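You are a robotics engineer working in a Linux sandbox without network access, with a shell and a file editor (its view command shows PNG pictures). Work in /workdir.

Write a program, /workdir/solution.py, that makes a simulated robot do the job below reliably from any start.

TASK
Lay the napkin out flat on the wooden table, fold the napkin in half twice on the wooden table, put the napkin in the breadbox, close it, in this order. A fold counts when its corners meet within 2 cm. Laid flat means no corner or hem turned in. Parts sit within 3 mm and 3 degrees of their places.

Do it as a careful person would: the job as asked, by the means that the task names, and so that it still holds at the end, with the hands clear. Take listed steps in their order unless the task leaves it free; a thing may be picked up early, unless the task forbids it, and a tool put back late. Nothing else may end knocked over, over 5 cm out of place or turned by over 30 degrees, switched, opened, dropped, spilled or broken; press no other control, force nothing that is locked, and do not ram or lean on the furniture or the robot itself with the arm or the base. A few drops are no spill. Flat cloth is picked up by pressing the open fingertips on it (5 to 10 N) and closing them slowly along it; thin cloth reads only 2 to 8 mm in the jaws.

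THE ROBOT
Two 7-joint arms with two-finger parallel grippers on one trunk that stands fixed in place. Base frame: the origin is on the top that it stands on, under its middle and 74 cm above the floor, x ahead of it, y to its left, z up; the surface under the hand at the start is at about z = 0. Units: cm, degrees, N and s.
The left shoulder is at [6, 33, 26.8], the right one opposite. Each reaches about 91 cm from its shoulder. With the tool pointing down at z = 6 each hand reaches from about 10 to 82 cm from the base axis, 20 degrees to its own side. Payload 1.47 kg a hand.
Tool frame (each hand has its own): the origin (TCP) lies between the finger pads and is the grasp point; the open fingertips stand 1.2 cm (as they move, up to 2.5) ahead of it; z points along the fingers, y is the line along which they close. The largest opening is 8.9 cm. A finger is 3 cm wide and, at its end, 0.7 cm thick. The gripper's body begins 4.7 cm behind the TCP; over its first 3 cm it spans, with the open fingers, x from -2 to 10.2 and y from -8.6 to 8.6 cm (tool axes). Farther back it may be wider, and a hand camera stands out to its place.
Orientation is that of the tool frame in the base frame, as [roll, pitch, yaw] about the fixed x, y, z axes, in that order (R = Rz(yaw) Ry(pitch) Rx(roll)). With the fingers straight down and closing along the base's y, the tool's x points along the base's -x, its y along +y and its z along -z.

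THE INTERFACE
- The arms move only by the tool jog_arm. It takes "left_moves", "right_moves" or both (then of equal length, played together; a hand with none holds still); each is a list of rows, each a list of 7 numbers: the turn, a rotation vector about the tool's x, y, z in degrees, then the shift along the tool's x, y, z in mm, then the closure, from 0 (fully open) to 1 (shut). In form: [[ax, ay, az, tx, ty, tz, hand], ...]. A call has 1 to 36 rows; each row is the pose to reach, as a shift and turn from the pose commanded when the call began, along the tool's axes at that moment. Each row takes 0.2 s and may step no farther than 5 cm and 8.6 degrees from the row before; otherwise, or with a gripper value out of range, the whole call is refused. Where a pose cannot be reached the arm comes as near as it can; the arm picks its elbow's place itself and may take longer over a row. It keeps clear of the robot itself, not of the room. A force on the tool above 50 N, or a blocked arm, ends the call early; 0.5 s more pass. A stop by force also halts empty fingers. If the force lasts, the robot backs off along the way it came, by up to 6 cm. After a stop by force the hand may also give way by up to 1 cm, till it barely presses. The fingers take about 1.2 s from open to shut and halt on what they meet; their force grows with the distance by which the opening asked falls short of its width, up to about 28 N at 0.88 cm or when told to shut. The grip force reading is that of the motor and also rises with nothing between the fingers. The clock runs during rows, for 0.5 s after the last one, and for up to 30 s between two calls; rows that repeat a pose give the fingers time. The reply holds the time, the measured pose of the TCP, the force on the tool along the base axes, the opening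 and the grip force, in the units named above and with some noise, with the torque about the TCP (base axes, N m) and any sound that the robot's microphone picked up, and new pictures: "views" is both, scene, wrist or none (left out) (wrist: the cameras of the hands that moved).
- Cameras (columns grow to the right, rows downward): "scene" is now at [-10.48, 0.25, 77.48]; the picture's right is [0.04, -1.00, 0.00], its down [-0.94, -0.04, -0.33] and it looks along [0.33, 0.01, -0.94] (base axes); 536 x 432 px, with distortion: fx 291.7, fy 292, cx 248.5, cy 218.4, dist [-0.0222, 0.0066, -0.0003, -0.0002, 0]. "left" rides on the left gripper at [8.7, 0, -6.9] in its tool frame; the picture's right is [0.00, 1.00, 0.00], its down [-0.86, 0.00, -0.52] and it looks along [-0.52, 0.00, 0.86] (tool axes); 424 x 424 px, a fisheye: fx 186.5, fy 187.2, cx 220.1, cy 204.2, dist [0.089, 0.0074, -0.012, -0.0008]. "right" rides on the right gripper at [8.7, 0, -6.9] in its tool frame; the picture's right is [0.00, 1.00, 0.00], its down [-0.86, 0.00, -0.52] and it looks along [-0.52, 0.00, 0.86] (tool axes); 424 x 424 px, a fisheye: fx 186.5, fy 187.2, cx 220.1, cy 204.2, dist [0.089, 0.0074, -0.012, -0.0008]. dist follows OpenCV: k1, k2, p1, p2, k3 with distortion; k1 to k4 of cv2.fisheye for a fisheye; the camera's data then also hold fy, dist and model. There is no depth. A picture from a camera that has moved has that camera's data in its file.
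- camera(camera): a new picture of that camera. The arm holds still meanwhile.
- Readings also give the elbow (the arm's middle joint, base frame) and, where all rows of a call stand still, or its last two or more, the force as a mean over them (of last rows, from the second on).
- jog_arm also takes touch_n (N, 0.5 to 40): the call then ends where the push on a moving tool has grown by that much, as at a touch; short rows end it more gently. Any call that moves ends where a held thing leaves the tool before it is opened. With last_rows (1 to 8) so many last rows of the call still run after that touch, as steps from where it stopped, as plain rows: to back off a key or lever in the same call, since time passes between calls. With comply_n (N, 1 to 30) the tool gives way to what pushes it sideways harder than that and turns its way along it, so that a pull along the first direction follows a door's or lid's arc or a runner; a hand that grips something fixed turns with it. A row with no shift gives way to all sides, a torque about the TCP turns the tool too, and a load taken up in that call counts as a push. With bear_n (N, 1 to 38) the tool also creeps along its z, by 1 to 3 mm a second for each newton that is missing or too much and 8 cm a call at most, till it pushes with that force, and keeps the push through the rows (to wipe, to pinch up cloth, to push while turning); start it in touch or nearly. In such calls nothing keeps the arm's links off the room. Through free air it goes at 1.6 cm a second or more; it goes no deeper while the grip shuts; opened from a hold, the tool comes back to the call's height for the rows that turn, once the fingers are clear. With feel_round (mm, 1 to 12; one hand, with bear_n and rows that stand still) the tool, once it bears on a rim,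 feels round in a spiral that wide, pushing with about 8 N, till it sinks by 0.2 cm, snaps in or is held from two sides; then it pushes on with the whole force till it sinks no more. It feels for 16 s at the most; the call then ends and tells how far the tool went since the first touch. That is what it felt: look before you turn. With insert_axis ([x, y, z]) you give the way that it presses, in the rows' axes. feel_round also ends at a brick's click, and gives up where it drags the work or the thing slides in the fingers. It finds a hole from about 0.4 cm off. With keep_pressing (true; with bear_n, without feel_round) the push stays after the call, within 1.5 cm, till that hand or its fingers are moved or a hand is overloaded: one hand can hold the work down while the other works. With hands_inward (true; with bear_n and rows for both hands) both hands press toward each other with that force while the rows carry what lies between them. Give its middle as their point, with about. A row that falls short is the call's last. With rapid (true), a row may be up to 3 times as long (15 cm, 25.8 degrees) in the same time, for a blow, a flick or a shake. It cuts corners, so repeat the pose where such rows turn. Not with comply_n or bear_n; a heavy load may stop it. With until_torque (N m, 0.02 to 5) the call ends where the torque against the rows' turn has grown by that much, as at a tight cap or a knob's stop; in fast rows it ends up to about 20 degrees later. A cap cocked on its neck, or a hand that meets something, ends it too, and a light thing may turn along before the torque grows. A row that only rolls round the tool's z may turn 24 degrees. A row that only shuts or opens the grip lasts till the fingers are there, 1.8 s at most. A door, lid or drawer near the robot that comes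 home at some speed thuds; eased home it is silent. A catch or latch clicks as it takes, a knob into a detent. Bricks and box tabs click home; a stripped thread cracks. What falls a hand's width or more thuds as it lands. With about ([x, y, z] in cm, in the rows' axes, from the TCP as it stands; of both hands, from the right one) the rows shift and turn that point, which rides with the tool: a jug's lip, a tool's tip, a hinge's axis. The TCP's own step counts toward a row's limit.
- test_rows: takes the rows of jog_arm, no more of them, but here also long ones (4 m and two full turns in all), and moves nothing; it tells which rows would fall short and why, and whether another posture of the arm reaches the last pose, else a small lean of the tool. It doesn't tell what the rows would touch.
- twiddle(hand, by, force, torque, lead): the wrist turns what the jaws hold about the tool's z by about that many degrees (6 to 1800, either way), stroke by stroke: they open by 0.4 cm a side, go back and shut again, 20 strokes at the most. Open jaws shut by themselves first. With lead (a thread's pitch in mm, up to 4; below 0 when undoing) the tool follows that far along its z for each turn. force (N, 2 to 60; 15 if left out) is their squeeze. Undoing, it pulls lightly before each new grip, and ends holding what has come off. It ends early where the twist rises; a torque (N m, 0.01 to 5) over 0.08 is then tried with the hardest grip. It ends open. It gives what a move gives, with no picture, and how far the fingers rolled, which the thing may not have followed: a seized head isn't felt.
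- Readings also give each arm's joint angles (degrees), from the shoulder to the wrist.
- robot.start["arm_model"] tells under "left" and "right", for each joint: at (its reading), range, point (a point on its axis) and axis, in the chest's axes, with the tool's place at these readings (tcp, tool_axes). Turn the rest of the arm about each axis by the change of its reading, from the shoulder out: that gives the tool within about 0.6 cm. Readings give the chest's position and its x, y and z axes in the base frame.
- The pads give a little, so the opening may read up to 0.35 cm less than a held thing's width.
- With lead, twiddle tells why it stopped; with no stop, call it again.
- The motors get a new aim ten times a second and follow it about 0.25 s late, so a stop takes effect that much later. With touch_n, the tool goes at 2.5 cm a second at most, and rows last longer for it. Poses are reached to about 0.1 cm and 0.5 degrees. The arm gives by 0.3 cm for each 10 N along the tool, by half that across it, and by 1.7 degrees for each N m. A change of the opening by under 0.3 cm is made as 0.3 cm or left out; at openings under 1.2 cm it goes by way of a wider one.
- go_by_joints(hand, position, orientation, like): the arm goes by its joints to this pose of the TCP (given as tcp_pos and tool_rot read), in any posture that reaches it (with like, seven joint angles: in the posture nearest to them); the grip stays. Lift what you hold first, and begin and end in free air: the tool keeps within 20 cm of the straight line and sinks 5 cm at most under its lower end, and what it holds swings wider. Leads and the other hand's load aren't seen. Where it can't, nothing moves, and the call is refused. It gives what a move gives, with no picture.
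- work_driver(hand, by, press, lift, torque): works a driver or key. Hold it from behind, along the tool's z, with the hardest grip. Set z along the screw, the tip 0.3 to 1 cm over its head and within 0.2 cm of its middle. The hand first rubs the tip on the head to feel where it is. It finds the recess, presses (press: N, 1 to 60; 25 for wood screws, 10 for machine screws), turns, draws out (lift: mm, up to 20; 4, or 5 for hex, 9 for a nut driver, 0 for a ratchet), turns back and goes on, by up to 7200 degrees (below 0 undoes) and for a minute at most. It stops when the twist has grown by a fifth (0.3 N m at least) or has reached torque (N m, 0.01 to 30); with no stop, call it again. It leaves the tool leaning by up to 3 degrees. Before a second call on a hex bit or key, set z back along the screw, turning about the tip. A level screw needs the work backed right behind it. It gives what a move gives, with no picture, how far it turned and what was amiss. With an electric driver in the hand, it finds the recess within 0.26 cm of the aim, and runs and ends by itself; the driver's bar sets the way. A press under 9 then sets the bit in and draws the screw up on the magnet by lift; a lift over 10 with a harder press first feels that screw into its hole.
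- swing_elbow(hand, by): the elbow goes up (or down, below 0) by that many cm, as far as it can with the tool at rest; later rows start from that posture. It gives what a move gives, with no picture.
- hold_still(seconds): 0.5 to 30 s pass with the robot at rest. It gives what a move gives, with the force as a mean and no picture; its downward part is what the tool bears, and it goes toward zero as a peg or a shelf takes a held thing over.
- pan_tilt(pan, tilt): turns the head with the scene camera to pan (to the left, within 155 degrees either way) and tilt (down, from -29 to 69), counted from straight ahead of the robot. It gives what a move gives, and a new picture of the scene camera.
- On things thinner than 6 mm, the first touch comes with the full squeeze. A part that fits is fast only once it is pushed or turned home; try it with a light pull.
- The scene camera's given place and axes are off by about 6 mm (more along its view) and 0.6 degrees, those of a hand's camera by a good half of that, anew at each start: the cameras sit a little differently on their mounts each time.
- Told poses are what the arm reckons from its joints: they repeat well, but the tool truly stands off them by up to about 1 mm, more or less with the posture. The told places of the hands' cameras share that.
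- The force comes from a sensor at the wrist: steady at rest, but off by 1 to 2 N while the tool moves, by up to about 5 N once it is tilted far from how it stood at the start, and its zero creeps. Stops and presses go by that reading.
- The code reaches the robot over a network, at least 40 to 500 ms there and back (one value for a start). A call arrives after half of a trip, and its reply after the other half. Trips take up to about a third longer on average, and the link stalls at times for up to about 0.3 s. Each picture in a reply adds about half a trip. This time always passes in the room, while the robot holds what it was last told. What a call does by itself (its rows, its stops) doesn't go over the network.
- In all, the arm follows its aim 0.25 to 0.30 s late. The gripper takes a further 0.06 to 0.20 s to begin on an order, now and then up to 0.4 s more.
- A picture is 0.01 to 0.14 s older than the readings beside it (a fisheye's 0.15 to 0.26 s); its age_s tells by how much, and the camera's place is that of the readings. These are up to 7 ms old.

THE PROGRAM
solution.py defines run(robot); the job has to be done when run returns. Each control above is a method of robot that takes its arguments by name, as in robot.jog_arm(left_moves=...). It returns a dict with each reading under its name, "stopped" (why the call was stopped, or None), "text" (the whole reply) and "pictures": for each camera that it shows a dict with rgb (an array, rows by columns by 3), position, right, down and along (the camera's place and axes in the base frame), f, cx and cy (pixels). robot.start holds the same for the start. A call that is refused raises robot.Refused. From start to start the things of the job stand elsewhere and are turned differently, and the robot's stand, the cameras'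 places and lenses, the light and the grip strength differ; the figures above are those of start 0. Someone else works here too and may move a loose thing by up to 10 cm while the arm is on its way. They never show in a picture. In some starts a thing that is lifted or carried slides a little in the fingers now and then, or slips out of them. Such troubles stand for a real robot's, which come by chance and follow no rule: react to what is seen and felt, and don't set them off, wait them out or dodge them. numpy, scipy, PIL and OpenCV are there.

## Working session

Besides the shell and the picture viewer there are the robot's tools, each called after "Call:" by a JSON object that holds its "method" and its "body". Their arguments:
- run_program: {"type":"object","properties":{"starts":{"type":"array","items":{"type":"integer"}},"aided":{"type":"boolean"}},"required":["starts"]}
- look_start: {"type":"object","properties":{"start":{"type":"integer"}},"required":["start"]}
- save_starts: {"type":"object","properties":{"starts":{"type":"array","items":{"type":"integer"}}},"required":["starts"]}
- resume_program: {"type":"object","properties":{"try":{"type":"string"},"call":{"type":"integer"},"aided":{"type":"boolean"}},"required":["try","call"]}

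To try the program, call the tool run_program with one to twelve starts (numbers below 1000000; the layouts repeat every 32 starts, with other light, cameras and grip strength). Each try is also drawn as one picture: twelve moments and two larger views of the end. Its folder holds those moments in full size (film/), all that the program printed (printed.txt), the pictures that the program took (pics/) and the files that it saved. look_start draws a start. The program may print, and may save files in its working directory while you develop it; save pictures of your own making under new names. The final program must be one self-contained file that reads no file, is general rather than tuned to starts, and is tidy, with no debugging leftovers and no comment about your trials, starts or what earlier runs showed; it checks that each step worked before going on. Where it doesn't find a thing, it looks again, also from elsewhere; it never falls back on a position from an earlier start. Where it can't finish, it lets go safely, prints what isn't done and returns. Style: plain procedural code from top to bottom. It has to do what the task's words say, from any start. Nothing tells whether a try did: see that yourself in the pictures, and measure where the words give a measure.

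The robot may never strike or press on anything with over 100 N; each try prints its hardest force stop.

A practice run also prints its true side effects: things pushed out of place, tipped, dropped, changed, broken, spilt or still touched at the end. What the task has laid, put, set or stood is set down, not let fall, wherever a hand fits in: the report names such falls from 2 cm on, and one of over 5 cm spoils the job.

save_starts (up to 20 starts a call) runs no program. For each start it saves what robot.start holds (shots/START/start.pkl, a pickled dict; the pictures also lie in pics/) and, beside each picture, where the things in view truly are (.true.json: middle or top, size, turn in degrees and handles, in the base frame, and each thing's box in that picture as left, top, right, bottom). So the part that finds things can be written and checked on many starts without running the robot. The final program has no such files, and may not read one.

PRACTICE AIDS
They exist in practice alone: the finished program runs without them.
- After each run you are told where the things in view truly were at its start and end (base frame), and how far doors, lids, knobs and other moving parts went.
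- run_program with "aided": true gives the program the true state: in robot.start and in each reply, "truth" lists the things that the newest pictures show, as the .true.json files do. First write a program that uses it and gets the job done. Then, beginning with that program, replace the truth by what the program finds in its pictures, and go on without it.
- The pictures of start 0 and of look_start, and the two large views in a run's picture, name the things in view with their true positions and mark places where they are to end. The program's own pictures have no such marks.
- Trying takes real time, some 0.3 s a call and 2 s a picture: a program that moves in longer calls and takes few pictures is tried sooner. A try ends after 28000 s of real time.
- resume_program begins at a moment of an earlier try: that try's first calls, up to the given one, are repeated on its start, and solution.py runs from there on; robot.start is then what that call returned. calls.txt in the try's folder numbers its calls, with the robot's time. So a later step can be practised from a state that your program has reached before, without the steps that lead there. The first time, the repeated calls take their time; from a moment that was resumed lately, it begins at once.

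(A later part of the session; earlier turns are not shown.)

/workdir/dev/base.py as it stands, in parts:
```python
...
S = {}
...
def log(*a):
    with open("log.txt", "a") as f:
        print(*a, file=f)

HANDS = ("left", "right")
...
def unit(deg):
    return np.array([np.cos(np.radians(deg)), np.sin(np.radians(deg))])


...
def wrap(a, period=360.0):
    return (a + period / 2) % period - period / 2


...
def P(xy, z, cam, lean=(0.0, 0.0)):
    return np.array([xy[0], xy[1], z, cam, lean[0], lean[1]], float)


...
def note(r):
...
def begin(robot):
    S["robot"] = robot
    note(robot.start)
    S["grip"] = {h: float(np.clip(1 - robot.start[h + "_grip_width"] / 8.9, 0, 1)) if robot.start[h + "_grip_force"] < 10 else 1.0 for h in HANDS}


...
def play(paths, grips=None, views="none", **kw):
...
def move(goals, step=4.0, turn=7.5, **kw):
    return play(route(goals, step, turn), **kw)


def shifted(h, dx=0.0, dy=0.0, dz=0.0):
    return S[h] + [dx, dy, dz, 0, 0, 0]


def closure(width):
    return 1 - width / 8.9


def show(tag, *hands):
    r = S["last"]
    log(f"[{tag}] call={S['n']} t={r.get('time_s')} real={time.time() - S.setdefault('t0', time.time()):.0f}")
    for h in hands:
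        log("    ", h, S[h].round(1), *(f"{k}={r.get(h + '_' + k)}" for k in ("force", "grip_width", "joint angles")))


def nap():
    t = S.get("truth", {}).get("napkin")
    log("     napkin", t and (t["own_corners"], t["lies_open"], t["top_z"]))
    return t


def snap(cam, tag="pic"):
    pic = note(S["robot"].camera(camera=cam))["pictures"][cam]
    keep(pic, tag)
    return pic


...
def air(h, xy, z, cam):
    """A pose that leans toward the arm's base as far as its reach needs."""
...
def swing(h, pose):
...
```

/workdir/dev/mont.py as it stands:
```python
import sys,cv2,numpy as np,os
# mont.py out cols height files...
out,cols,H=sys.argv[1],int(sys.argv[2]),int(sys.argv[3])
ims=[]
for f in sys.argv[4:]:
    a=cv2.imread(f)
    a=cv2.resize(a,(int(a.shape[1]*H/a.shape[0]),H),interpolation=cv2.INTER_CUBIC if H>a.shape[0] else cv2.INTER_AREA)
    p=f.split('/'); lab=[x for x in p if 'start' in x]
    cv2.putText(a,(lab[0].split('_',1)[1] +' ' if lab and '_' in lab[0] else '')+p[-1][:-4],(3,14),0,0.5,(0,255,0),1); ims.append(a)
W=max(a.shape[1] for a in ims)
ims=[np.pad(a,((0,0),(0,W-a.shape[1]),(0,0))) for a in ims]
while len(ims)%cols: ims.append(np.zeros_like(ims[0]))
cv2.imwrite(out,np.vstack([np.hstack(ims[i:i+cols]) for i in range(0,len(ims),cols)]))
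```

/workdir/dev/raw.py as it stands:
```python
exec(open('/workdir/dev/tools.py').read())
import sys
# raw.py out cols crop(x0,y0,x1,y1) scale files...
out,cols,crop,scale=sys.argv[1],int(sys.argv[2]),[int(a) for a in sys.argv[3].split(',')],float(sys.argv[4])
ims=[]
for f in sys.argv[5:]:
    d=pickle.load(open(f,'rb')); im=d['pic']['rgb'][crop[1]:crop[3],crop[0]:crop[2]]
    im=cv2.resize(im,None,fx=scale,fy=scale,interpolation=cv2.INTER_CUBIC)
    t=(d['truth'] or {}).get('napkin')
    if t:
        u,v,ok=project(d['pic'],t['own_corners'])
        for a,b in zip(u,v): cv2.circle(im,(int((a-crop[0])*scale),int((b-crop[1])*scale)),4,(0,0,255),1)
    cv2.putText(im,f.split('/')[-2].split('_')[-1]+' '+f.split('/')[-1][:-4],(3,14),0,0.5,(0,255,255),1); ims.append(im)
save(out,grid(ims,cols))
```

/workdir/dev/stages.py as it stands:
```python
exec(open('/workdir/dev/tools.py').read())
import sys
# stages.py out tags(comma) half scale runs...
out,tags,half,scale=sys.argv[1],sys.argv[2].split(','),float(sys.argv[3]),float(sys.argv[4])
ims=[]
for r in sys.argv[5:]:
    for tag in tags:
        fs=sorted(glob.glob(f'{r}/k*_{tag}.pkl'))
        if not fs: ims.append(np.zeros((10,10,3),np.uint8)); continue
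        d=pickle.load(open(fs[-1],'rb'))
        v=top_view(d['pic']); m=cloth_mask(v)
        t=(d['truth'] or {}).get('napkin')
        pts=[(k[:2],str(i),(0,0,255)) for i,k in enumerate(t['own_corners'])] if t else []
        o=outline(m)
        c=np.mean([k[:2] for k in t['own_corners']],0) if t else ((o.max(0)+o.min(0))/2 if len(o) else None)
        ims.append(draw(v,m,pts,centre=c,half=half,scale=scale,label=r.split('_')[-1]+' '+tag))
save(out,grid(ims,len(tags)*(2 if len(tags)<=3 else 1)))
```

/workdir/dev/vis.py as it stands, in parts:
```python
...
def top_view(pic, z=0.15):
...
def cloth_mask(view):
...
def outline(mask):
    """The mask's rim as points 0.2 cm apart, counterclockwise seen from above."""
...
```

View /tmp/a.png

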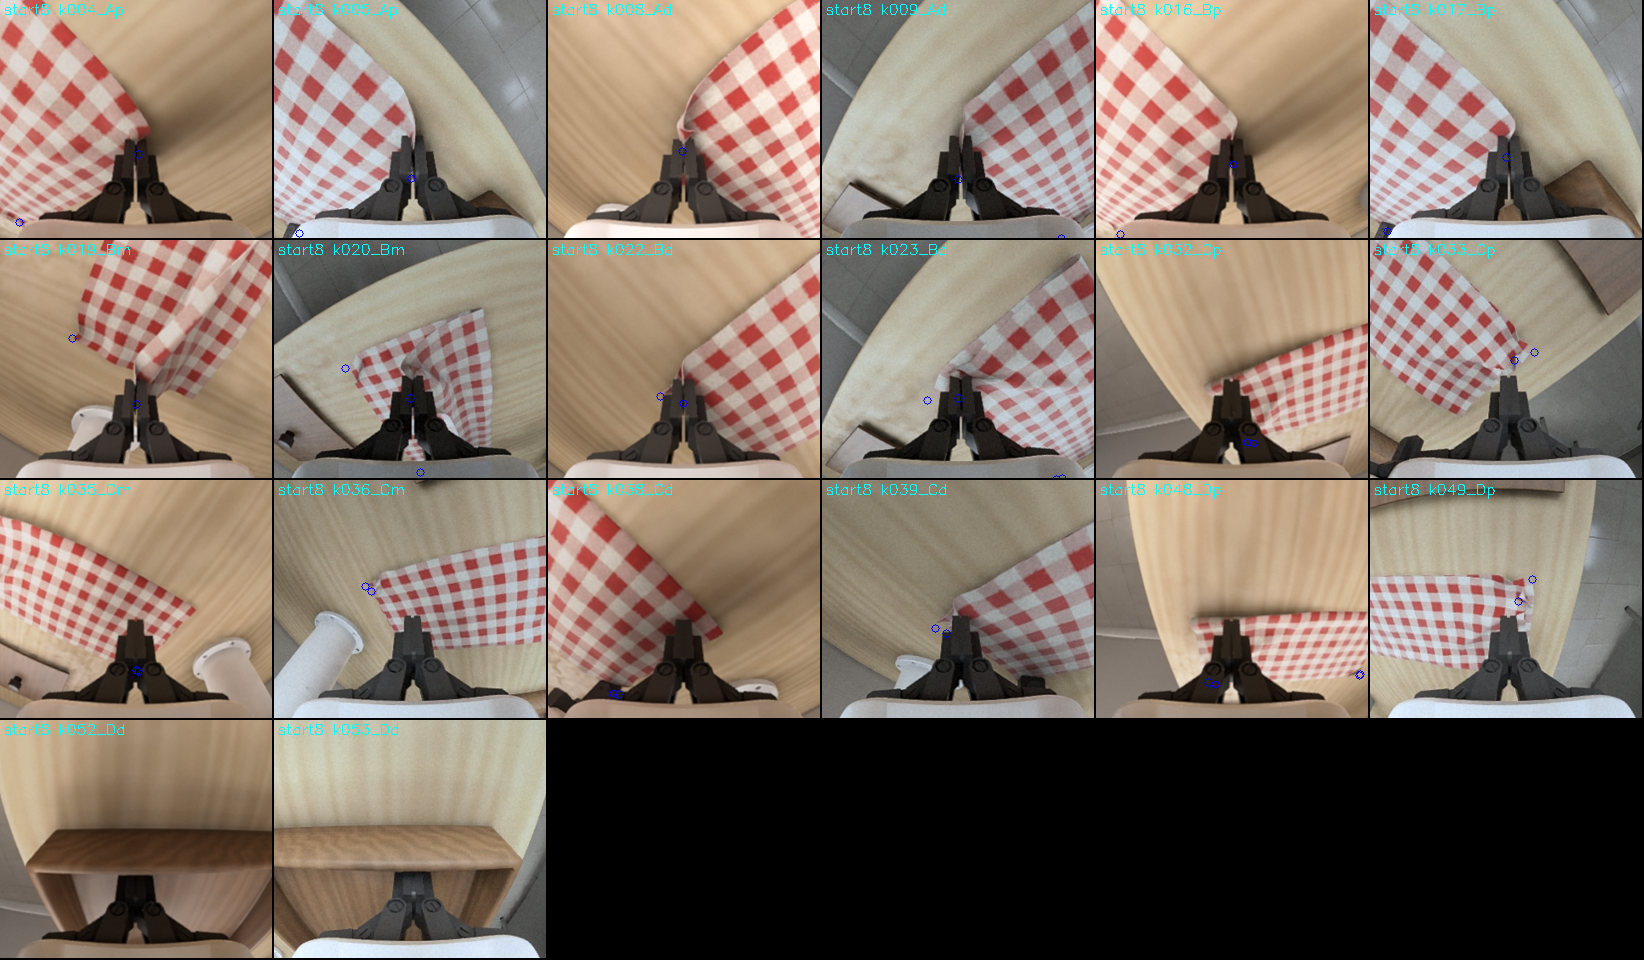

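View /tmp/b.png

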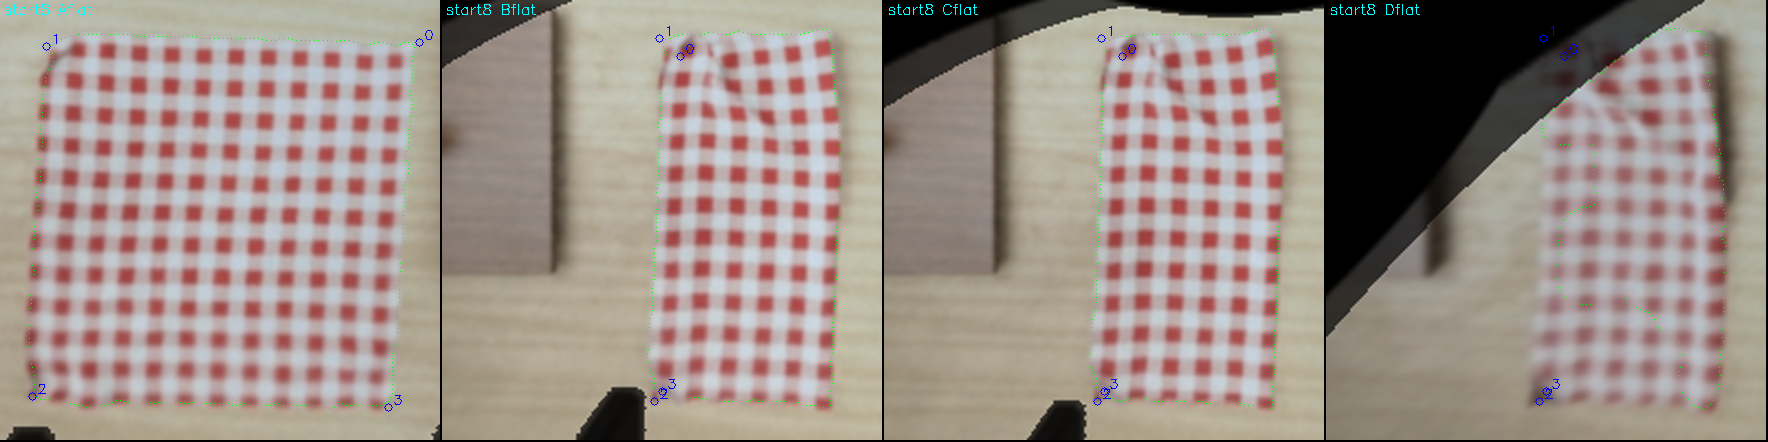

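```bash
cd /workdir; cat > dev/e8.py <<'E'
def corners():
    return np.array(S["truth"]["napkin"]["own_corners"])[:, :2]


def at(q, z):
    return np.r_[q[:2], z, q[3:]]


def off(q, xy, dz=0.0):
    return q + np.r_[xy, dz, 0, 0, 0]


def pinch(poses, outs, width=4.6):
    """poses: where the inner finger presses; outs: bearing to the outer finger."""
    mid = {h: off(q, unit(outs[h]) * width / 2) for h, q in poses.items()}
    move({h: [at(q, 9), at(q, 3.2)] for h, q in mid.items()}, grips={h: closure(width) for h in poses})
    ws = [width] * 4 + list(np.linspace(width, 0, 7)[1:]) + [0]
    play({h: [off(S[h], -unit(outs[h]) * (width - w) * 0.45) + [0, 0, 0, 0.3 * (i % 2), 0, 0] for i, w in enumerate(ws)] for h in poses}, grips={h: [closure(w) for w in ws] for h in poses}, bear_n=7)
    show("pinch", *poses)


def let_go(tag, outs, width=3.0, iron=True):
    play({h: [S[h]] for h in outs}, grips={h: closure(width) for h in outs})
    q = {h: S[h] for h in outs}
    if iron:
        move({h: shifted(h, dz=3) for h in outs}, step=2.5)
        snap("left", tag + "r"); nap()
        for h in outs:
            if np.linalg.norm(q[h][4:]) < 3:
                q[h][4:] = -4 * unit(outs[h])
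        move({h: [off(q[h], -unit(outs[h]) * 2.5, 2.5), off(q[h], -unit(outs[h]) * 2.5, 0.2)] for h in outs}, step=1.5, grips={h: closure(0.4) for h in outs})
        ws = [0.4] * 5 + list(np.linspace(0.4, 6.4, 8)[1:]) + [6.4]
        play({h: [off(S[h], unit(outs[h]) * (w - 0.4) * 0.5) for w in ws] for h in outs}, grips={h: [closure(w) for w in ws] for h in outs}, bear_n=3)
        show("ironed", *outs)
    move({h: shifted(h, dz=8) for h in outs}, step=2.5)


def look(tag, xy, z=24):
    move({"left": [shifted("left", dx=max(0, 32 - S["left"][0]), dz=3), P(xy, z, 0), P(xy, z, 0)], "right": [P([30, 0], 16, 0), P([30, -8], 18, -45)]}, grips={"left": 0})
    v = top_view(snap("left", tag), 0.4); show(tag, *HANDS); nap()
    o = outline(cloth_mask(v))
    b = cv2.boxPoints(cv2.minAreaRect(o.astype(np.float32))).astype(float)
    r = {d: b[np.argmax(b @ unit(d))] for d in (45, 135, -135, -45)}
    r = {d: o[np.argmax(o @ unit(d))] * 0.5 + r[d] * 0.5 for d in r}
    log("   rect", {d: p.round(1).tolist() for d, p in r.items()})
    return r


def relay(tag, yb):
    k = corners()
    k = k[np.argsort(k[:, 1])[:2]]
    a, b = k[np.argsort(k[:, 0])]
    pinch({"right": P(a + unit(45) * 3.3, 3, -45), "left": P(b + unit(135) * 3.3, 3, 45)}, {"right": -135, "left": -45})
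    snap("right", tag + "p"); snap("left", tag + "p"); nap()
    gap = np.linalg.norm(S["left"][:2] - S["right"][:2]) - 0.1
    xr = 22.5
    xl = xr + gap
    c = lambda t: 45 - 90 * t
    move({"right": [air("right", [xr + 1, yb + 14], 18, -c(0.3)), air("right", [xr, yb + 8], 39, -c(0.5)), air("right", [xr, yb - 3], 41, -c(0.5)),
                    P([xr, yb + 4], 34, -c(0.55), (0, -5)), P([xr, yb + 16], 21, -c(0.7), (0, -10)), P([xr, yb + 30], 7, -c(1), (0, -10)), P([xr, yb + 35.5], 3.2, -c(1), (0, -10))],
          "left": [air("left", [xl + 1, yb + 14], 18, c(0.3)), air("left", [xl, yb + 8], 39, c(0.5)), air("left", [xl, yb - 3], 41, c(0.5)),
                   air("left", [xl, yb + 4], 34, c(0.55)), air("left", [xl, yb + 16], 21, c(0.7)), air("left", [xl, yb + 30], 7, c(1)), P([xl, yb + 35.5], 3.0, c(1))]}, step=3)
    snap("right", tag + "d"); snap("left", tag + "d"); show("down", *HANDS); nap()
    let_go(tag, {"right": 135, "left": 45})
    return look(tag + "flat", [37, yb + 20], 27)


def arc(tag, end, height, outs):
    start = {h: S[h] for h in HANDS}
    way = lambda pts: {h: [start[h] + (end[h] - start[h]) * t + [0, 0, z, 0, 0, 0] for t, z in pts] for h in HANDS}
    move(way(((0.08, 4), (0.4, height), (0.6, height), (0.75, 7), (0.75, 7))), step=2.5)
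    snap("right", tag + "m"); snap("left", tag + "m"); show("mid", *HANDS); nap()
    if tag == "B":
        k = corners()
        k = k[np.argsort([c[2] for c in S["truth"]["napkin"]["own_corners"]])[:2]]
        a, b = k[np.argsort(k[:, 0])]
        end["right"][:2], end["left"][:2] = a - unit(135) * 3, b - unit(45) * 3
    move({h: [at(S[h] * 0.25 + end[h] * 0.75, 5.2), end[h], end[h]] for h in HANDS}, step=2.5)
    snap("right", tag + "d"); snap("left", tag + "d"); show("down", *HANDS); nap()
    let_go(tag, outs)


def run(robot):
    begin(robot)
    yb, xe = 3, 59.3
    swing("right", P([26, 5], 14, -45))
    r = relay("A", yb)
    pinch({"right": P(r[-135] + unit(45) * 3.3, 3, -45), "left": P(r[-45] + unit(135) * 3.3, 3, 45)}, {"right": -135, "left": -45})
    snap("right", "Bp"); snap("left", "Bp"); nap()
    move({h: [shifted(h, dy=-2, dz=5), shifted(h, dy=-11, dz=6)] for h in HANDS}, step=2.5)
    pull = np.array([0, -9.5])
    arc("B", {"right": P(r[135] + pull + unit(-45) * 3, 3.3, 45, (0, -5)), "left": P(r[45] + pull + unit(-135) * 3, 3.1, -45)}, 8, {"right": 135, "left": 45})
    r = look("Bflat", [37, yb + 20], 22)
    swing("right", P(r[-45] + [-5, -5], 12, -115))
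    move({"left": P(r[45] + [-3, 0], 14, 135)})
    pinch({"right": P(r[-45] + unit(135) * 3.8, 3, -118), "left": P(r[45] + unit(-135) * 3.8, 3, 135)}, {"right": -28, "left": 45}, 5.2)
    snap("right", "Cp"); snap("left", "Cp"); nap()
    arc("C", {"right": P(r[-135] + unit(45) * 3.4, 3.4, -45), "left": P(r[135] + unit(-45) * 3.4, 3.6, 45, (18, 0))}, 11, {"right": -135, "left": 135})
    r = look("Cflat", [34, yb + 20], 20)
    swing("right", P(r[-45] + [-4, -4], 12, -90))
    move({"left": P(r[45] + [-3, 0], 14, 90)})
    pinch({"right": P(r[-45] + [-4, 2.2], 3, -90), "left": P(r[45] + [-4, -2.2], 3, 90)}, {"right": 0, "left": 0}, 5.2)
    snap("right", "Dp"); snap("left", "Dp"); nap()
    gap = np.linalg.norm(S["left"][:2] - S["right"][:2])
    way = [(S["left"][0] - 6, (S["left"][1] + S["right"][1]) / 2, 20), (33, yb + 10, 26), (xe - 24, yb - 12, 26), (xe - 24, yb - 12, 26), (xe - 23, yb - 12, 17), (xe - 14, yb - 12, 7), (xe - 11, yb - 12, 4.2)]
    move({"right": [P([x, y - gap / 2], z, -90) for x, y, z in way], "left": [P([x, y + gap / 2], z, 90) for x, y, z in way]}, step=2.5)
    snap("right", "Dd"); snap("left", "Dd"); show("down", *HANDS); nap()
    let_go("D", {"right": 0, "left": 0}, 3, False)
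    move({"left": [P([xe - 18, yb - 6], 22, 0)] * 2, "right": P([30, -35], 18, -45)}, grips={"left": 0})
    snap("left", "Dflat"); nap()
E
cat dev/base.py dev/vis.py dev/e8.py > solution.py
```

```text
(no output)
```

Call:
{"method": "resume_program", "body": {"try": "006_start8", "call": 40, "aided": true}}

```text
start 8: the program ran to its end; ended at 247 s after 69 calls; force stops 0; side effects: none; picture: runs/012_start8/film.png
truly, at the start (base frame, cm): napkin middle [15.6, 60.9, 1.7], its own corners [[13.1, 63.4, 0.1], [19.9, 69.5, 0.8], [25.3, 55.9, 0.1], [6.4, 52.1, 0.1]], 29% lying open; wooden table top [20.3, 21.0, 0.0], turned -90.0 degrees; breadbox inside top [43.3, -9.0, 0.6], turned 90.0 degrees; breadbox lid middle [44.3, 63.0, 2.1], turned 90.0 degrees; breadbox middle [43.3, -9.0, 2.5], turned 90.0 degrees
truly, at the end (base frame, cm): napkin middle [24.5, 20.5, 0.5], its own corners [[13.1, 21.0, 1.2], [24.6, 20.6, 0.5], [19.4, 29.7, 0.2], [19.3, 31.7, 0.1]], 28% lying open; wooden table top [20.3, 21.0, 0.0], turned -90.0 degrees; breadbox inside top [43.3, -9.0, 0.6], turned 90.0 degrees; breadbox lid middle [44.3, 63.0, 2.1], turned 90.0 degrees; breadbox middle [43.3, -9.0, 2.5], turned 90.0 degrees
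```

```bash
cd /workdir; cut -c1-130 runs/012_start8/log.txt; python3 dev/raw.py /tmp/a.png 6 60,60,380,340 0.85 runs/012_start8/k*_?[pmd].pkl;  python3 dev/stages.py /tmp/b.png Aflat,Bflat,Cflat,Dflat 20 2.2 runs/012_start8
```

```text
[pinch] call=3 t=135.9 real=-0
     right [ 24.3  15.    2.6 -44.8   0.1  -0.4] force=[-1.0, -0.8, 6.6] grip_width=0.2 joint angles=[67.6, 26.1, 1.6, 118.8, -0.9
     left [53.5 13.8  2.6 45.1 -0.4  0.1] force=[1.0, -1.3, 6.0] grip_width=0.24 joint angles=[3.8, 27.3, 18.5, 118.9, -14.5, 35.5
     napkin ([[59.0, 43.3, 0.6], [53.1, 13.4, 2.0], [24.7, 14.5, 0.1], [26.5, 43.2, 0.1]], 0.9, 2.0)
[down] call=9 t=145.8 real=57
     left [ 51.6  38.6   3.  -44.9  -0.3   0.1] force=[-0.3, 0.2, -0.1] grip_width=0.24 joint angles=[-25.0, 18.8, 17.4, 131.1, -1
     right [22.4 38.4  3.2 45.   0.1 -9.6] force=[-0.1, 0.2, 0.0] grip_width=0.2 joint angles=[71.8, 61.3, 8.5, 58.6, -6.3, 51.2, 
     napkin ([[55.3, 12.3, 0.7], [51.1, 39.0, 2.4], [22.9, 39.3, 0.8], [23.4, 9.0, 1.0]], 0.88, 2.4)
     napkin ([[55.3, 12.3, 0.7], [53.3, 40.8, 0.1], [23.3, 40.0, 1.3], [23.4, 9.0, 1.0]], 0.89, 1.4)
[ironed] call=14 t=154.7 real=85
     right [22.1 38.9  2.7 45.  -0.1 -9.8] force=[0.3, -0.4, 2.7] grip_width=6.4 joint angles=[72.4, 62.6, 8.3, 57.0, -6.5, 51.3, 
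     left [ 52.   38.9   2.4 -45.   -2.8  -2.8] force=[-0.7, -0.3, 0.6] grip_width=6.4 joint angles=[-16.4, 18.7, 9.0, 132.6, -11.
   stopped: stopped in row 4 (left hand): the arm was blocked (arm near the other arm); the commanded pose is now the measured one
[Aflat] call=17 t=161.1 real=100
     left [36.9 23.  26.9 -0.2  0.2 -0.1] force=[0.0, 0.2, -0.2] grip_width=8.88 joint angles=[-2.6, -31.3, 16.9, 137.7, 9.1, 72.9
     right [ 30.   -8.1  17.9 -45.1   0.    0.4] force=[-0.2, 0.3, 0.3] grip_width=6.36 joint angles=[47.7, -20.6, -1.4, 145.8, -1
     napkin ([[55.3, 12.3, 0.7], [54.1, 41.0, 0.1], [21.9, 40.7, 1.4], [23.4, 9.0, 1.0]], 0.9, 1.4)
   rect {45: [54.3, 41.0], 135: [22.1, 40.9], -135: [22.7, 9.2], -45: [55.1, 9.8]}
[pinch] call=19 t=167.1 real=119
     right [ 24.8  11.5   2.6 -44.8  -0.1   0.1] force=[-1.4, -1.4, 8.1] grip_width=0.24 joint angles=[57.1, 22.2, 9.8, 125.5, -7.
     left [53.2 11.8  2.6 45.2 -0.2  0.4] force=[0.9, -1.0, 5.6] grip_width=0.24 joint angles=[2.2, 28.7, 22.5, 117.5, -17.6, 36.6
     napkin ([[54.7, 13.3, 1.0], [54.7, 40.6, 0.1], [22.2, 40.7, 1.4], [24.6, 11.6, 1.2]], 0.88, 2.0)
[mid] call=25 t=173.1 real=158
     left [ 52.4  22.2  11.3 -22.4  -0.    0.2] force=[-0.4, 0.2, -0.3] grip_width=0.24 joint angles=[-19.5, 12.0, 33.3, 124.8, -8
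     right [24.4 22.  11.6 22.4  0.1 -4. ] force=[0.2, 0.3, 0.2] grip_width=0.24 joint angles=[55.3, 26.3, 17.9, 103.4, -8.7, 48.1
     napkin ([[54.3, 21.4, 9.6], [54.7, 28.4, 0.1], [21.9, 29.5, 1.4], [24.2, 21.9, 10.2]], 0.45, 10.3)
[down] call=28 t=175.7 real=178
     left [ 52.6  26.3   3.2 -45.1  -0.3   0.1] force=[-1.4, -0.6, 2.6] grip_width=0.24 joint angles=[-22.3, 22.3, 29.9, 128.1, -1
     right [24.  27.4  3.3 44.9 -0.1 -5. ] force=[1.3, 0.1, 0.1] grip_width=0.24 joint angles=[57.5, 43.1, 18.9, 92.1, -16.6, 42.8
     napkin ([[54.1, 24.8, 1.5], [54.5, 28.9, 0.1], [22.0, 29.6, 1.4], [24.0, 27.4, 1.9]], 0.44, 2.0)
     napkin ([[55.1, 26.9, 0.5], [54.5, 28.9, 0.1], [22.0, 29.7, 1.3], [23.3, 29.5, 0.3]], 0.45, 2.1)
[ironed] call=33 t=184.4 real=218
     right [23.7 27.8  2.5 45.1 -0.1 -4.9] force=[0.2, 0.2, 0.3] grip_width=6.4 joint angles=[58.5, 44.5, 18.4, 91.0, -16.8, 42.4,
     left [ 52.9  26.7   2.4 -45.   -2.4  -2.8] force=[-0.1, 0.5, 1.1] grip_width=6.36 joint angles=[-19.0, 22.7, 26.7, 128.7, -25
[Bflat] call=36 t=189.9 real=231
     left [37. 23. 22. -0. -0.  0.] force=[-0.2, 0.0, -0.2] grip_width=8.88 joint angles=[-19.3, -33.5, 32.7, 144.0, 19.0, 66.3, 1
     right [ 29.9  -8.   18.1 -44.8  -0.   -0. ] force=[-0.2, 0.5, 0.4] grip_width=6.4 joint angles=[32.8, -21.3, 12.9, 145.8, 5.7
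     napkin ([[54.1, 28.7, 0.1], [54.6, 28.5, 0.1], [21.1, 29.7, 0.6], [21.9, 31.1, 0.1]], 0.48, 1.6)
   rect {45: [54.5, 30.3], 135: [21.9, 31.2], -135: [20.7, 14.8], -45: [54.7, 14.2]}
[pinch] call=40 t=202.1 real=265
     right [  52.5   16.9    2.7 -117.8   -0.4   -0.5] force=[1.5, 1.3, 8.2] grip_width=0.36 joint angles=[48.2, 55.9, -1.9, 66.1,
     left [ 52.3  27.8   2.7 135.   -0.4  -0.3] force=[1.5, 0.6, 6.5] grip_width=0.24 joint angles=[-39.6, 27.6, 45.4, 128.2, -34.
     napkin ([[53.4, 27.6, 0.0], [54.3, 27.5, 0.4], [21.3, 29.6, 0.6], [22.0, 31.0, 0.1]], 0.47, 2.0)
[mid] call=45 t=206.3 real=305
     left [31.  28.6 10.  67.3 13.6  0.1] force=[0.1, -0.2, -0.2] grip_width=0.2 joint angles=[-35.5, -27.0, 45.3, 156.9, 23.3, 59
     right [ 30.2  17.2   9.7 -63.5   0.4   0.5] force=[-0.1, 0.9, 0.5] grip_width=0.28 joint angles=[55.0, 25.9, 10.4, 105.2, -5.
     napkin ([[31.1, 27.7, 7.0], [38.1, 16.8, 1.1], [21.3, 29.6, 0.6], [22.0, 31.0, 0.1]], 0.27, 9.1)
[down] call=48 t=208.9 real=327
     left [24.4 28.8  3.7 45.  17.9  0.4] force=[0.3, -2.6, 1.8] grip_width=0.24 joint angles=[-28.0, -22.1, 43.8, 168.8, 25.4, 48
     right [ 23.1  17.2   3.4 -45.   -0.1  -0.2] force=[0.4, 3.1, 1.8] grip_width=0.32 joint angles=[58.1, 28.4, 13.7, 114.3, -10.
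     napkin ([[23.8, 27.5, 0.8], [33.3, 22.5, 2.0], [20.0, 29.4, 0.3], [19.7, 30.5, 0.1]], 0.26, 2.8)
     napkin ([[23.9, 26.3, 1.4], [33.6, 22.5, 1.5], [20.0, 29.4, 0.4], [19.7, 30.4, 0.1]], 0.26, 2.4)
[ironed] call=53 t=219.0 real=373
     right [ 22.5  16.8   2.8 -45.    2.8   3. ] force=[0.3, 0.6, 0.9] grip_width=6.4 joint angles=[57.6, 30.4, 14.4, 111.6, -8.1,
     left [23.9 29.1  3.3 44.8 18.  -0.3] force=[0.1, -0.1, 0.3] grip_width=6.44 joint angles=[47.8, -22.4, -45.1, 170.2, -19.1, 4
[Cflat] call=56 t=224.3 real=397
     left [34.  23.  20.   0.3  0.2 -0.1] force=[-0.1, 0.2, -0.1] grip_width=8.88 joint angles=[58.8, -40.4, -34.8, 150.5, -23.8, 
     right [ 30.2  -8.   18.  -44.9  -0.1  -0.1] force=[-0.1, 0.7, 0.5] grip_width=6.4 joint angles=[33.2, -20.9, 12.2, 145.6, 5.3
     napkin ([[14.1, 18.5, 1.0], [25.8, 19.3, 0.4], [19.7, 29.1, 0.1], [18.9, 30.2, 0.1]], 0.29, 2.9)
   rect {45: [29.7, 32.3], 135: [16.1, 29.2], -135: [17.6, 9.0], -45: [34.5, 13.2]}
   stopped: stopped in row 12 (left hand): the arm was blocked (upper arm on something outside); the commanded pose is now the mea
[pinch] call=60 t=235.9 real=438
     right [ 30.9  15.5   2.7 -89.8  -0.3  -0.3] force=[1.5, 1.3, 6.2] grip_width=0.4 joint angles=[60.6, 30.5, 2.4, 111.1, -2.1, 
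     left [26.3 30.1  2.7 90.1 -0.3 -0. ] force=[1.4, -0.8, 5.8] grip_width=0.36 joint angles=[21.1, -27.1, -23.1, 181.4, -24.5, 2
     napkin ([[13.6, 20.2, 1.1], [25.8, 19.5, 0.4], [19.8, 29.3, 0.1], [18.9, 30.2, 0.1]], 0.24, 3.5)
   stopped: stopped in row 6 (left hand): the arm was blocked (upper arm on something outside); the commanded pose is now the meas
[down] call=65 t=238.6 real=478
     left [22.9 30.4  9.4 89.7  1.2 -0.7] force=[0.1, 0.1, -1.1] grip_width=0.32 joint angles=[35.5, -68.7, -38.3, 180.6, -38.4, 6
     right [ 26.3  15.2   9.6 -89.9   0.3  -0.2] force=[-0.2, 1.0, 0.5] grip_width=0.36 joint angles=[63.5, 19.5, 3.8, 114.8, -1.4
     napkin ([[13.1, 20.7, 1.1], [23.6, 20.8, 2.3], [19.5, 29.7, 0.1], [20.1, 31.5, 0.1]], 0.18, 9.3)
   stopped: stopped in row 2 (left hand): the arm was blocked; the commanded pose is now the measured one
     napkin ([[13.1, 21.0, 1.2], [24.6, 20.6, 0.5], [19.4, 29.7, 0.2], [19.3, 31.7, 0.1]], 0.28, 2.9)
```

View /tmp/a.png

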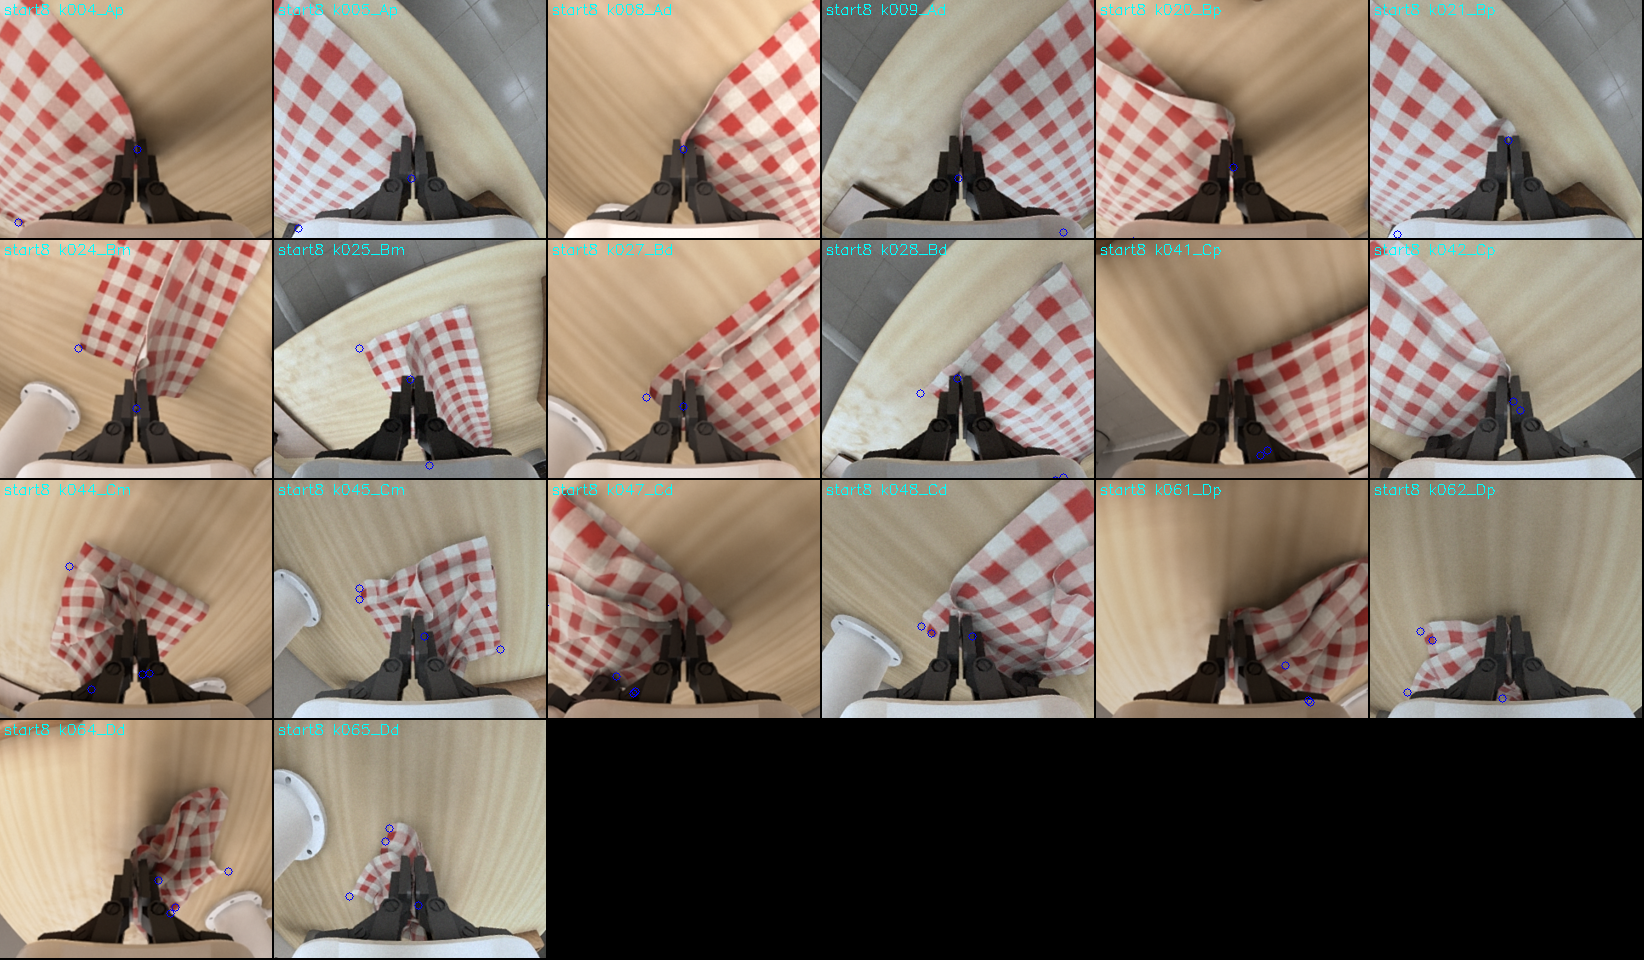

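View /tmp/b.png

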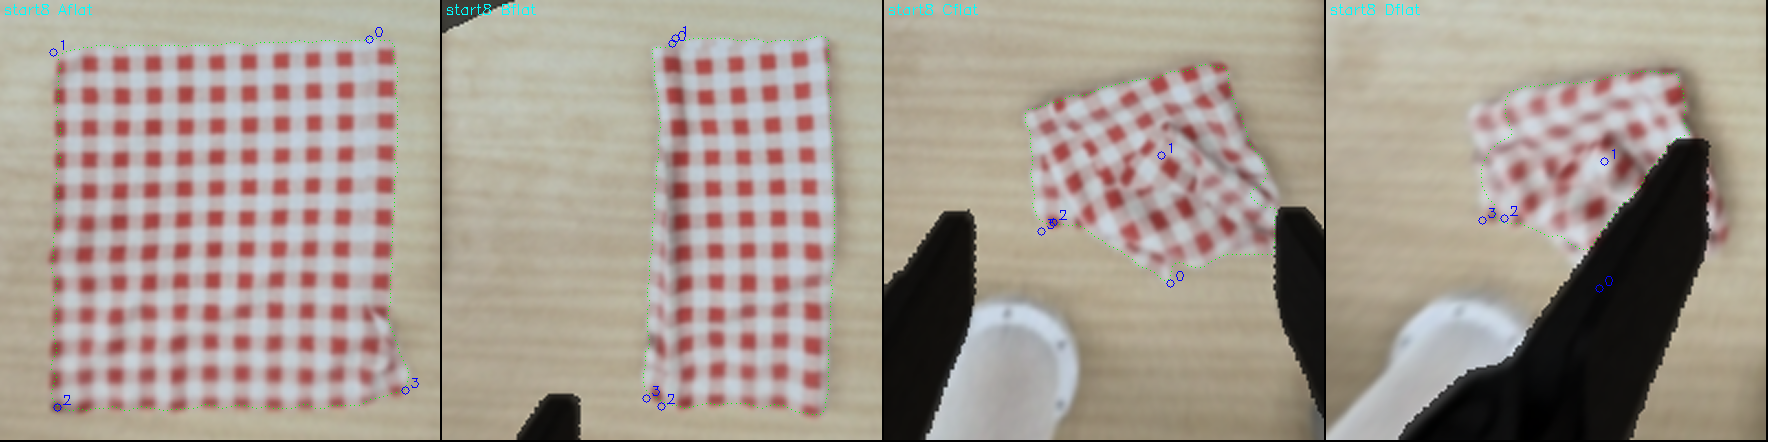

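```bash
cd /workdir; python3 dev/raw.py /tmp/a.png 2 60,30,380,330 2.8 runs/011_start8/k013_Aflat.pkl runs/012_start8/k017_Aflat.pkl; grep -h napkin runs/008_start18/log.txt | head -3; python3 dev/mont.py /tmp/b.png 4 424 shots/0/pics/*left.png shots/0/pics/*right.png shots/5/pics/*left.png shots/5/pics/*right.png shots/28/pics/*left.png shots/28/pics/*right.png shots/29/pics/*left.png shots/29/pics/*right.png 2>&1 | tail -1; ls shots/0 shots/0/*
```

```text
     napkin ([[25.5, 10.7, 0.1], [26.8, 44.3, 0.5], [58.5, 43.5, 0.5], [50.5, 16.9, 0.1]], 0.81, 2.2)
     napkin ([[27.0, 12.2, 0.5], [26.5, 43.7, 0.3], [58.4, 43.4, 0.5], [50.3, 16.9, 0.1]], 0.81, 1.9)
     napkin ([[28.0, 13.5, 7.6], [26.4, 43.4, 0.3], [58.3, 43.4, 0.5], [50.2, 16.9, 0.1]], 0.79, 8.6)
shots/0/start.pkl

shots/0:
pics
start.pkl

shots/0/pics:
000_left.json
000_left.png
000_left.true.json
000_right.json
000_right.png
000_right.true.json
000_scene.json
000_scene.png
000_scene.true.json
```

View /tmp/a.png

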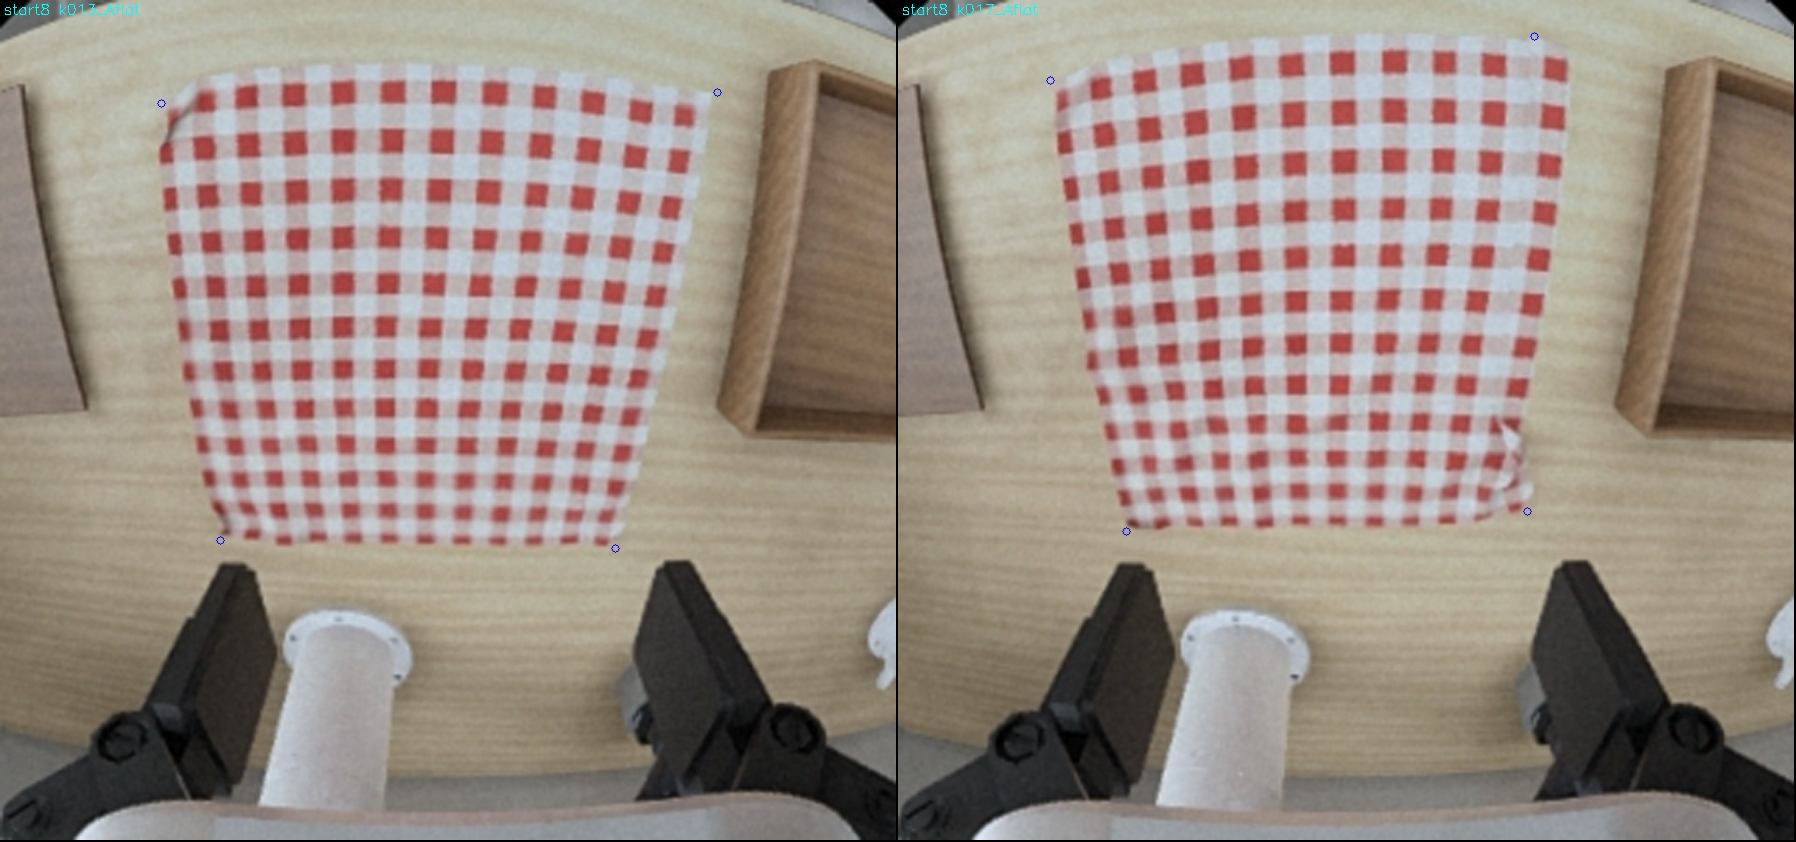

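View /tmp/b.png

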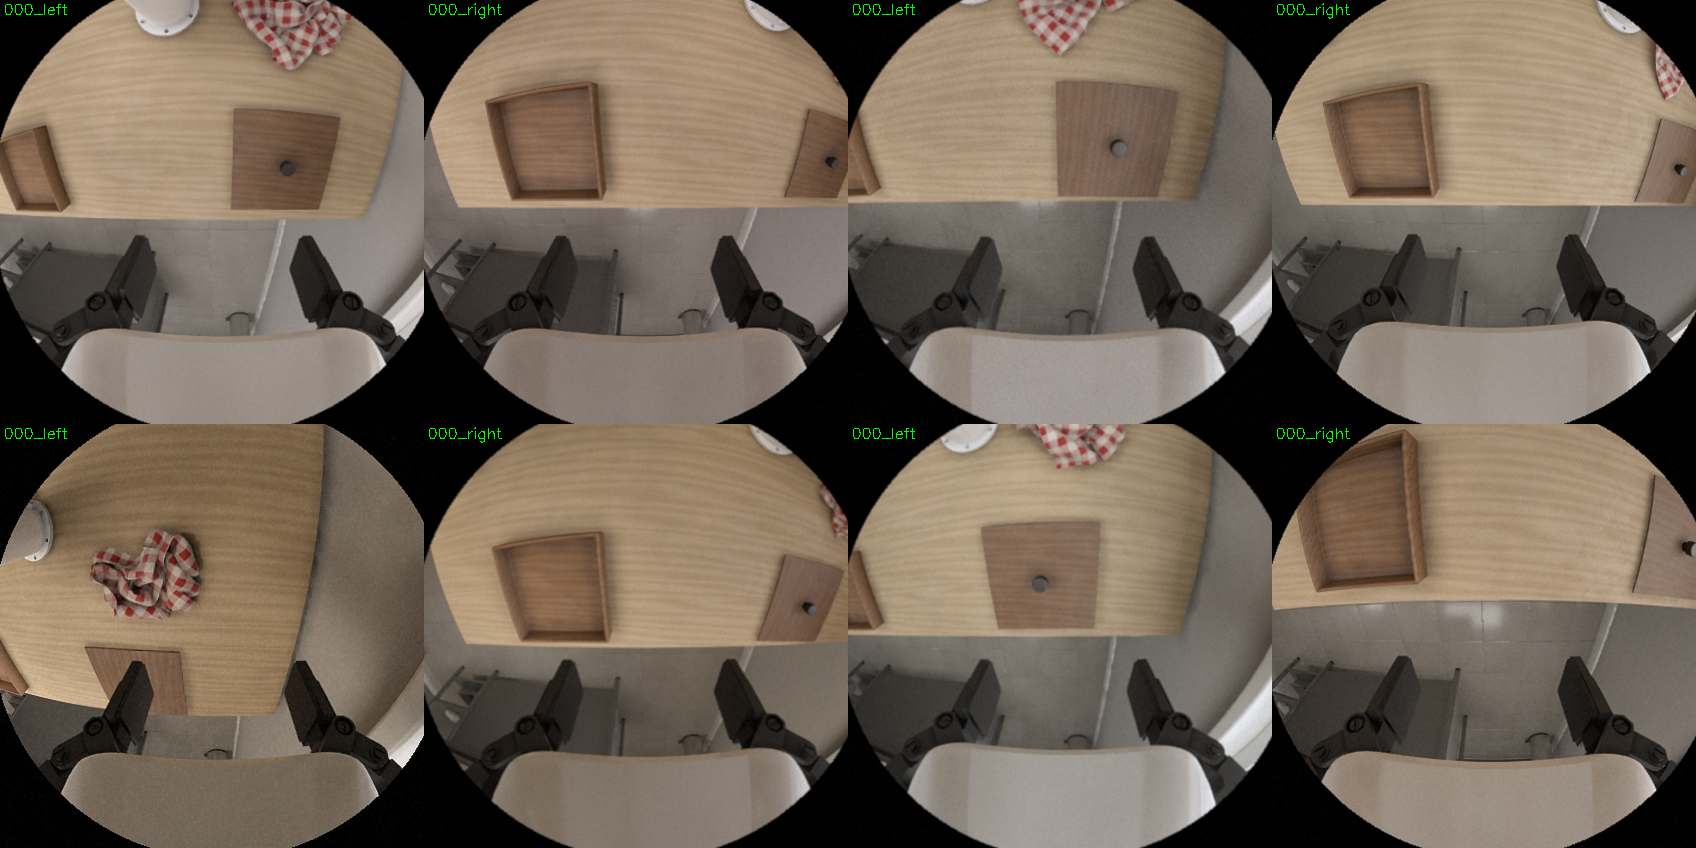

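```bash
cd /workdir; cat > dev/e9.py <<'E'
def tr(name):
    t = S["truth"][name]
    log("    ", name, t.get("centre"), t.get("yaw"), t.get("tilt"), t.get("foot_top_z"))
    return np.array(t["centre"][:2]), wrap(t["yaw"], 90)


def run(robot):
    begin(robot)
    b, byaw = tr("breadbox")
    move({"right": P([30, -38], 25, 150)})
    swing("left", P([36, 20], 28, 0)); move({"left": S["left"]})
    snap("left", "zone")
    l, lyaw = tr("breadbox lid")
    for cam in (0, -90, 90):
        swing("left", P(b + unit(cam) * -4, 19, cam)); move({"left": S["left"]})
        snap("left", f"box{cam}")
    for cam in (90, -90, 0):
        swing("left", P(l + unit(cam) * -4, 15.2, cam)); move({"left": S["left"]})
        snap("left", f"lid{cam}")
    move({"left": [P(l, 12, lyaw), P(l, 4.0, lyaw)]}, grips={"left": closure(6)})
    snap("left", "at")
    play({"left": [S["left"]] * 2}, grips={"left": 1})
    show("grip", "left"); snap("left", "grip"); tr("breadbox lid")
    move({"left": [P(l, 14, lyaw), P(b + [0, 20], 14, byaw)]})
    note(robot.hold_still(seconds=0.5))
    show("carry", "left"); snap("left", "carry"); tr("breadbox lid")
    swing("right", P(b + [-8, -20], 12, -110, (0, -40)))
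    snap("right", "side"); snap("scene", "side")
    swing("right", P([25, -45], 20, -90))
    k = int(round(l[1] * 10 + b[1] + S["truth"]["napkin"]["centre"][0] * 10)) % 4
    for e in ([0, 0], [0.2, 0], [0, 0.4], [0.7, 0.7]):
        move({"left": [P(b + e, 14, byaw), P(b + e, 10, byaw)]})
        move({"left": P(b + e, 6, byaw)}, step=0.5, touch_n=4)
        show(f"touch {e}", "left"); log(S["last"]["text"]); snap("left", "touch"); tr("breadbox lid"); tr("breadbox")
    move({"left": [P(b, 14, byaw), P(b + [0.4, 0], 10, byaw)]})
    move({"left": P(b + [0.4, 0], 6, byaw)}, step=0.5, touch_n=3)
    play({"left": [S["left"]] * 2}, grips={"left": closure(6)})
    move({"left": [P(b, 15, 0), P(b + [-4, 0], 19, 0), P(b + [-4, 0], 19, 0)]}, grips={"left": 0})
    snap("left", "closed"); tr("breadbox lid"); tr("breadbox")
E
cat dev/base.py dev/vis.py dev/e9.py > solution.py
```

```text
(no output)
```

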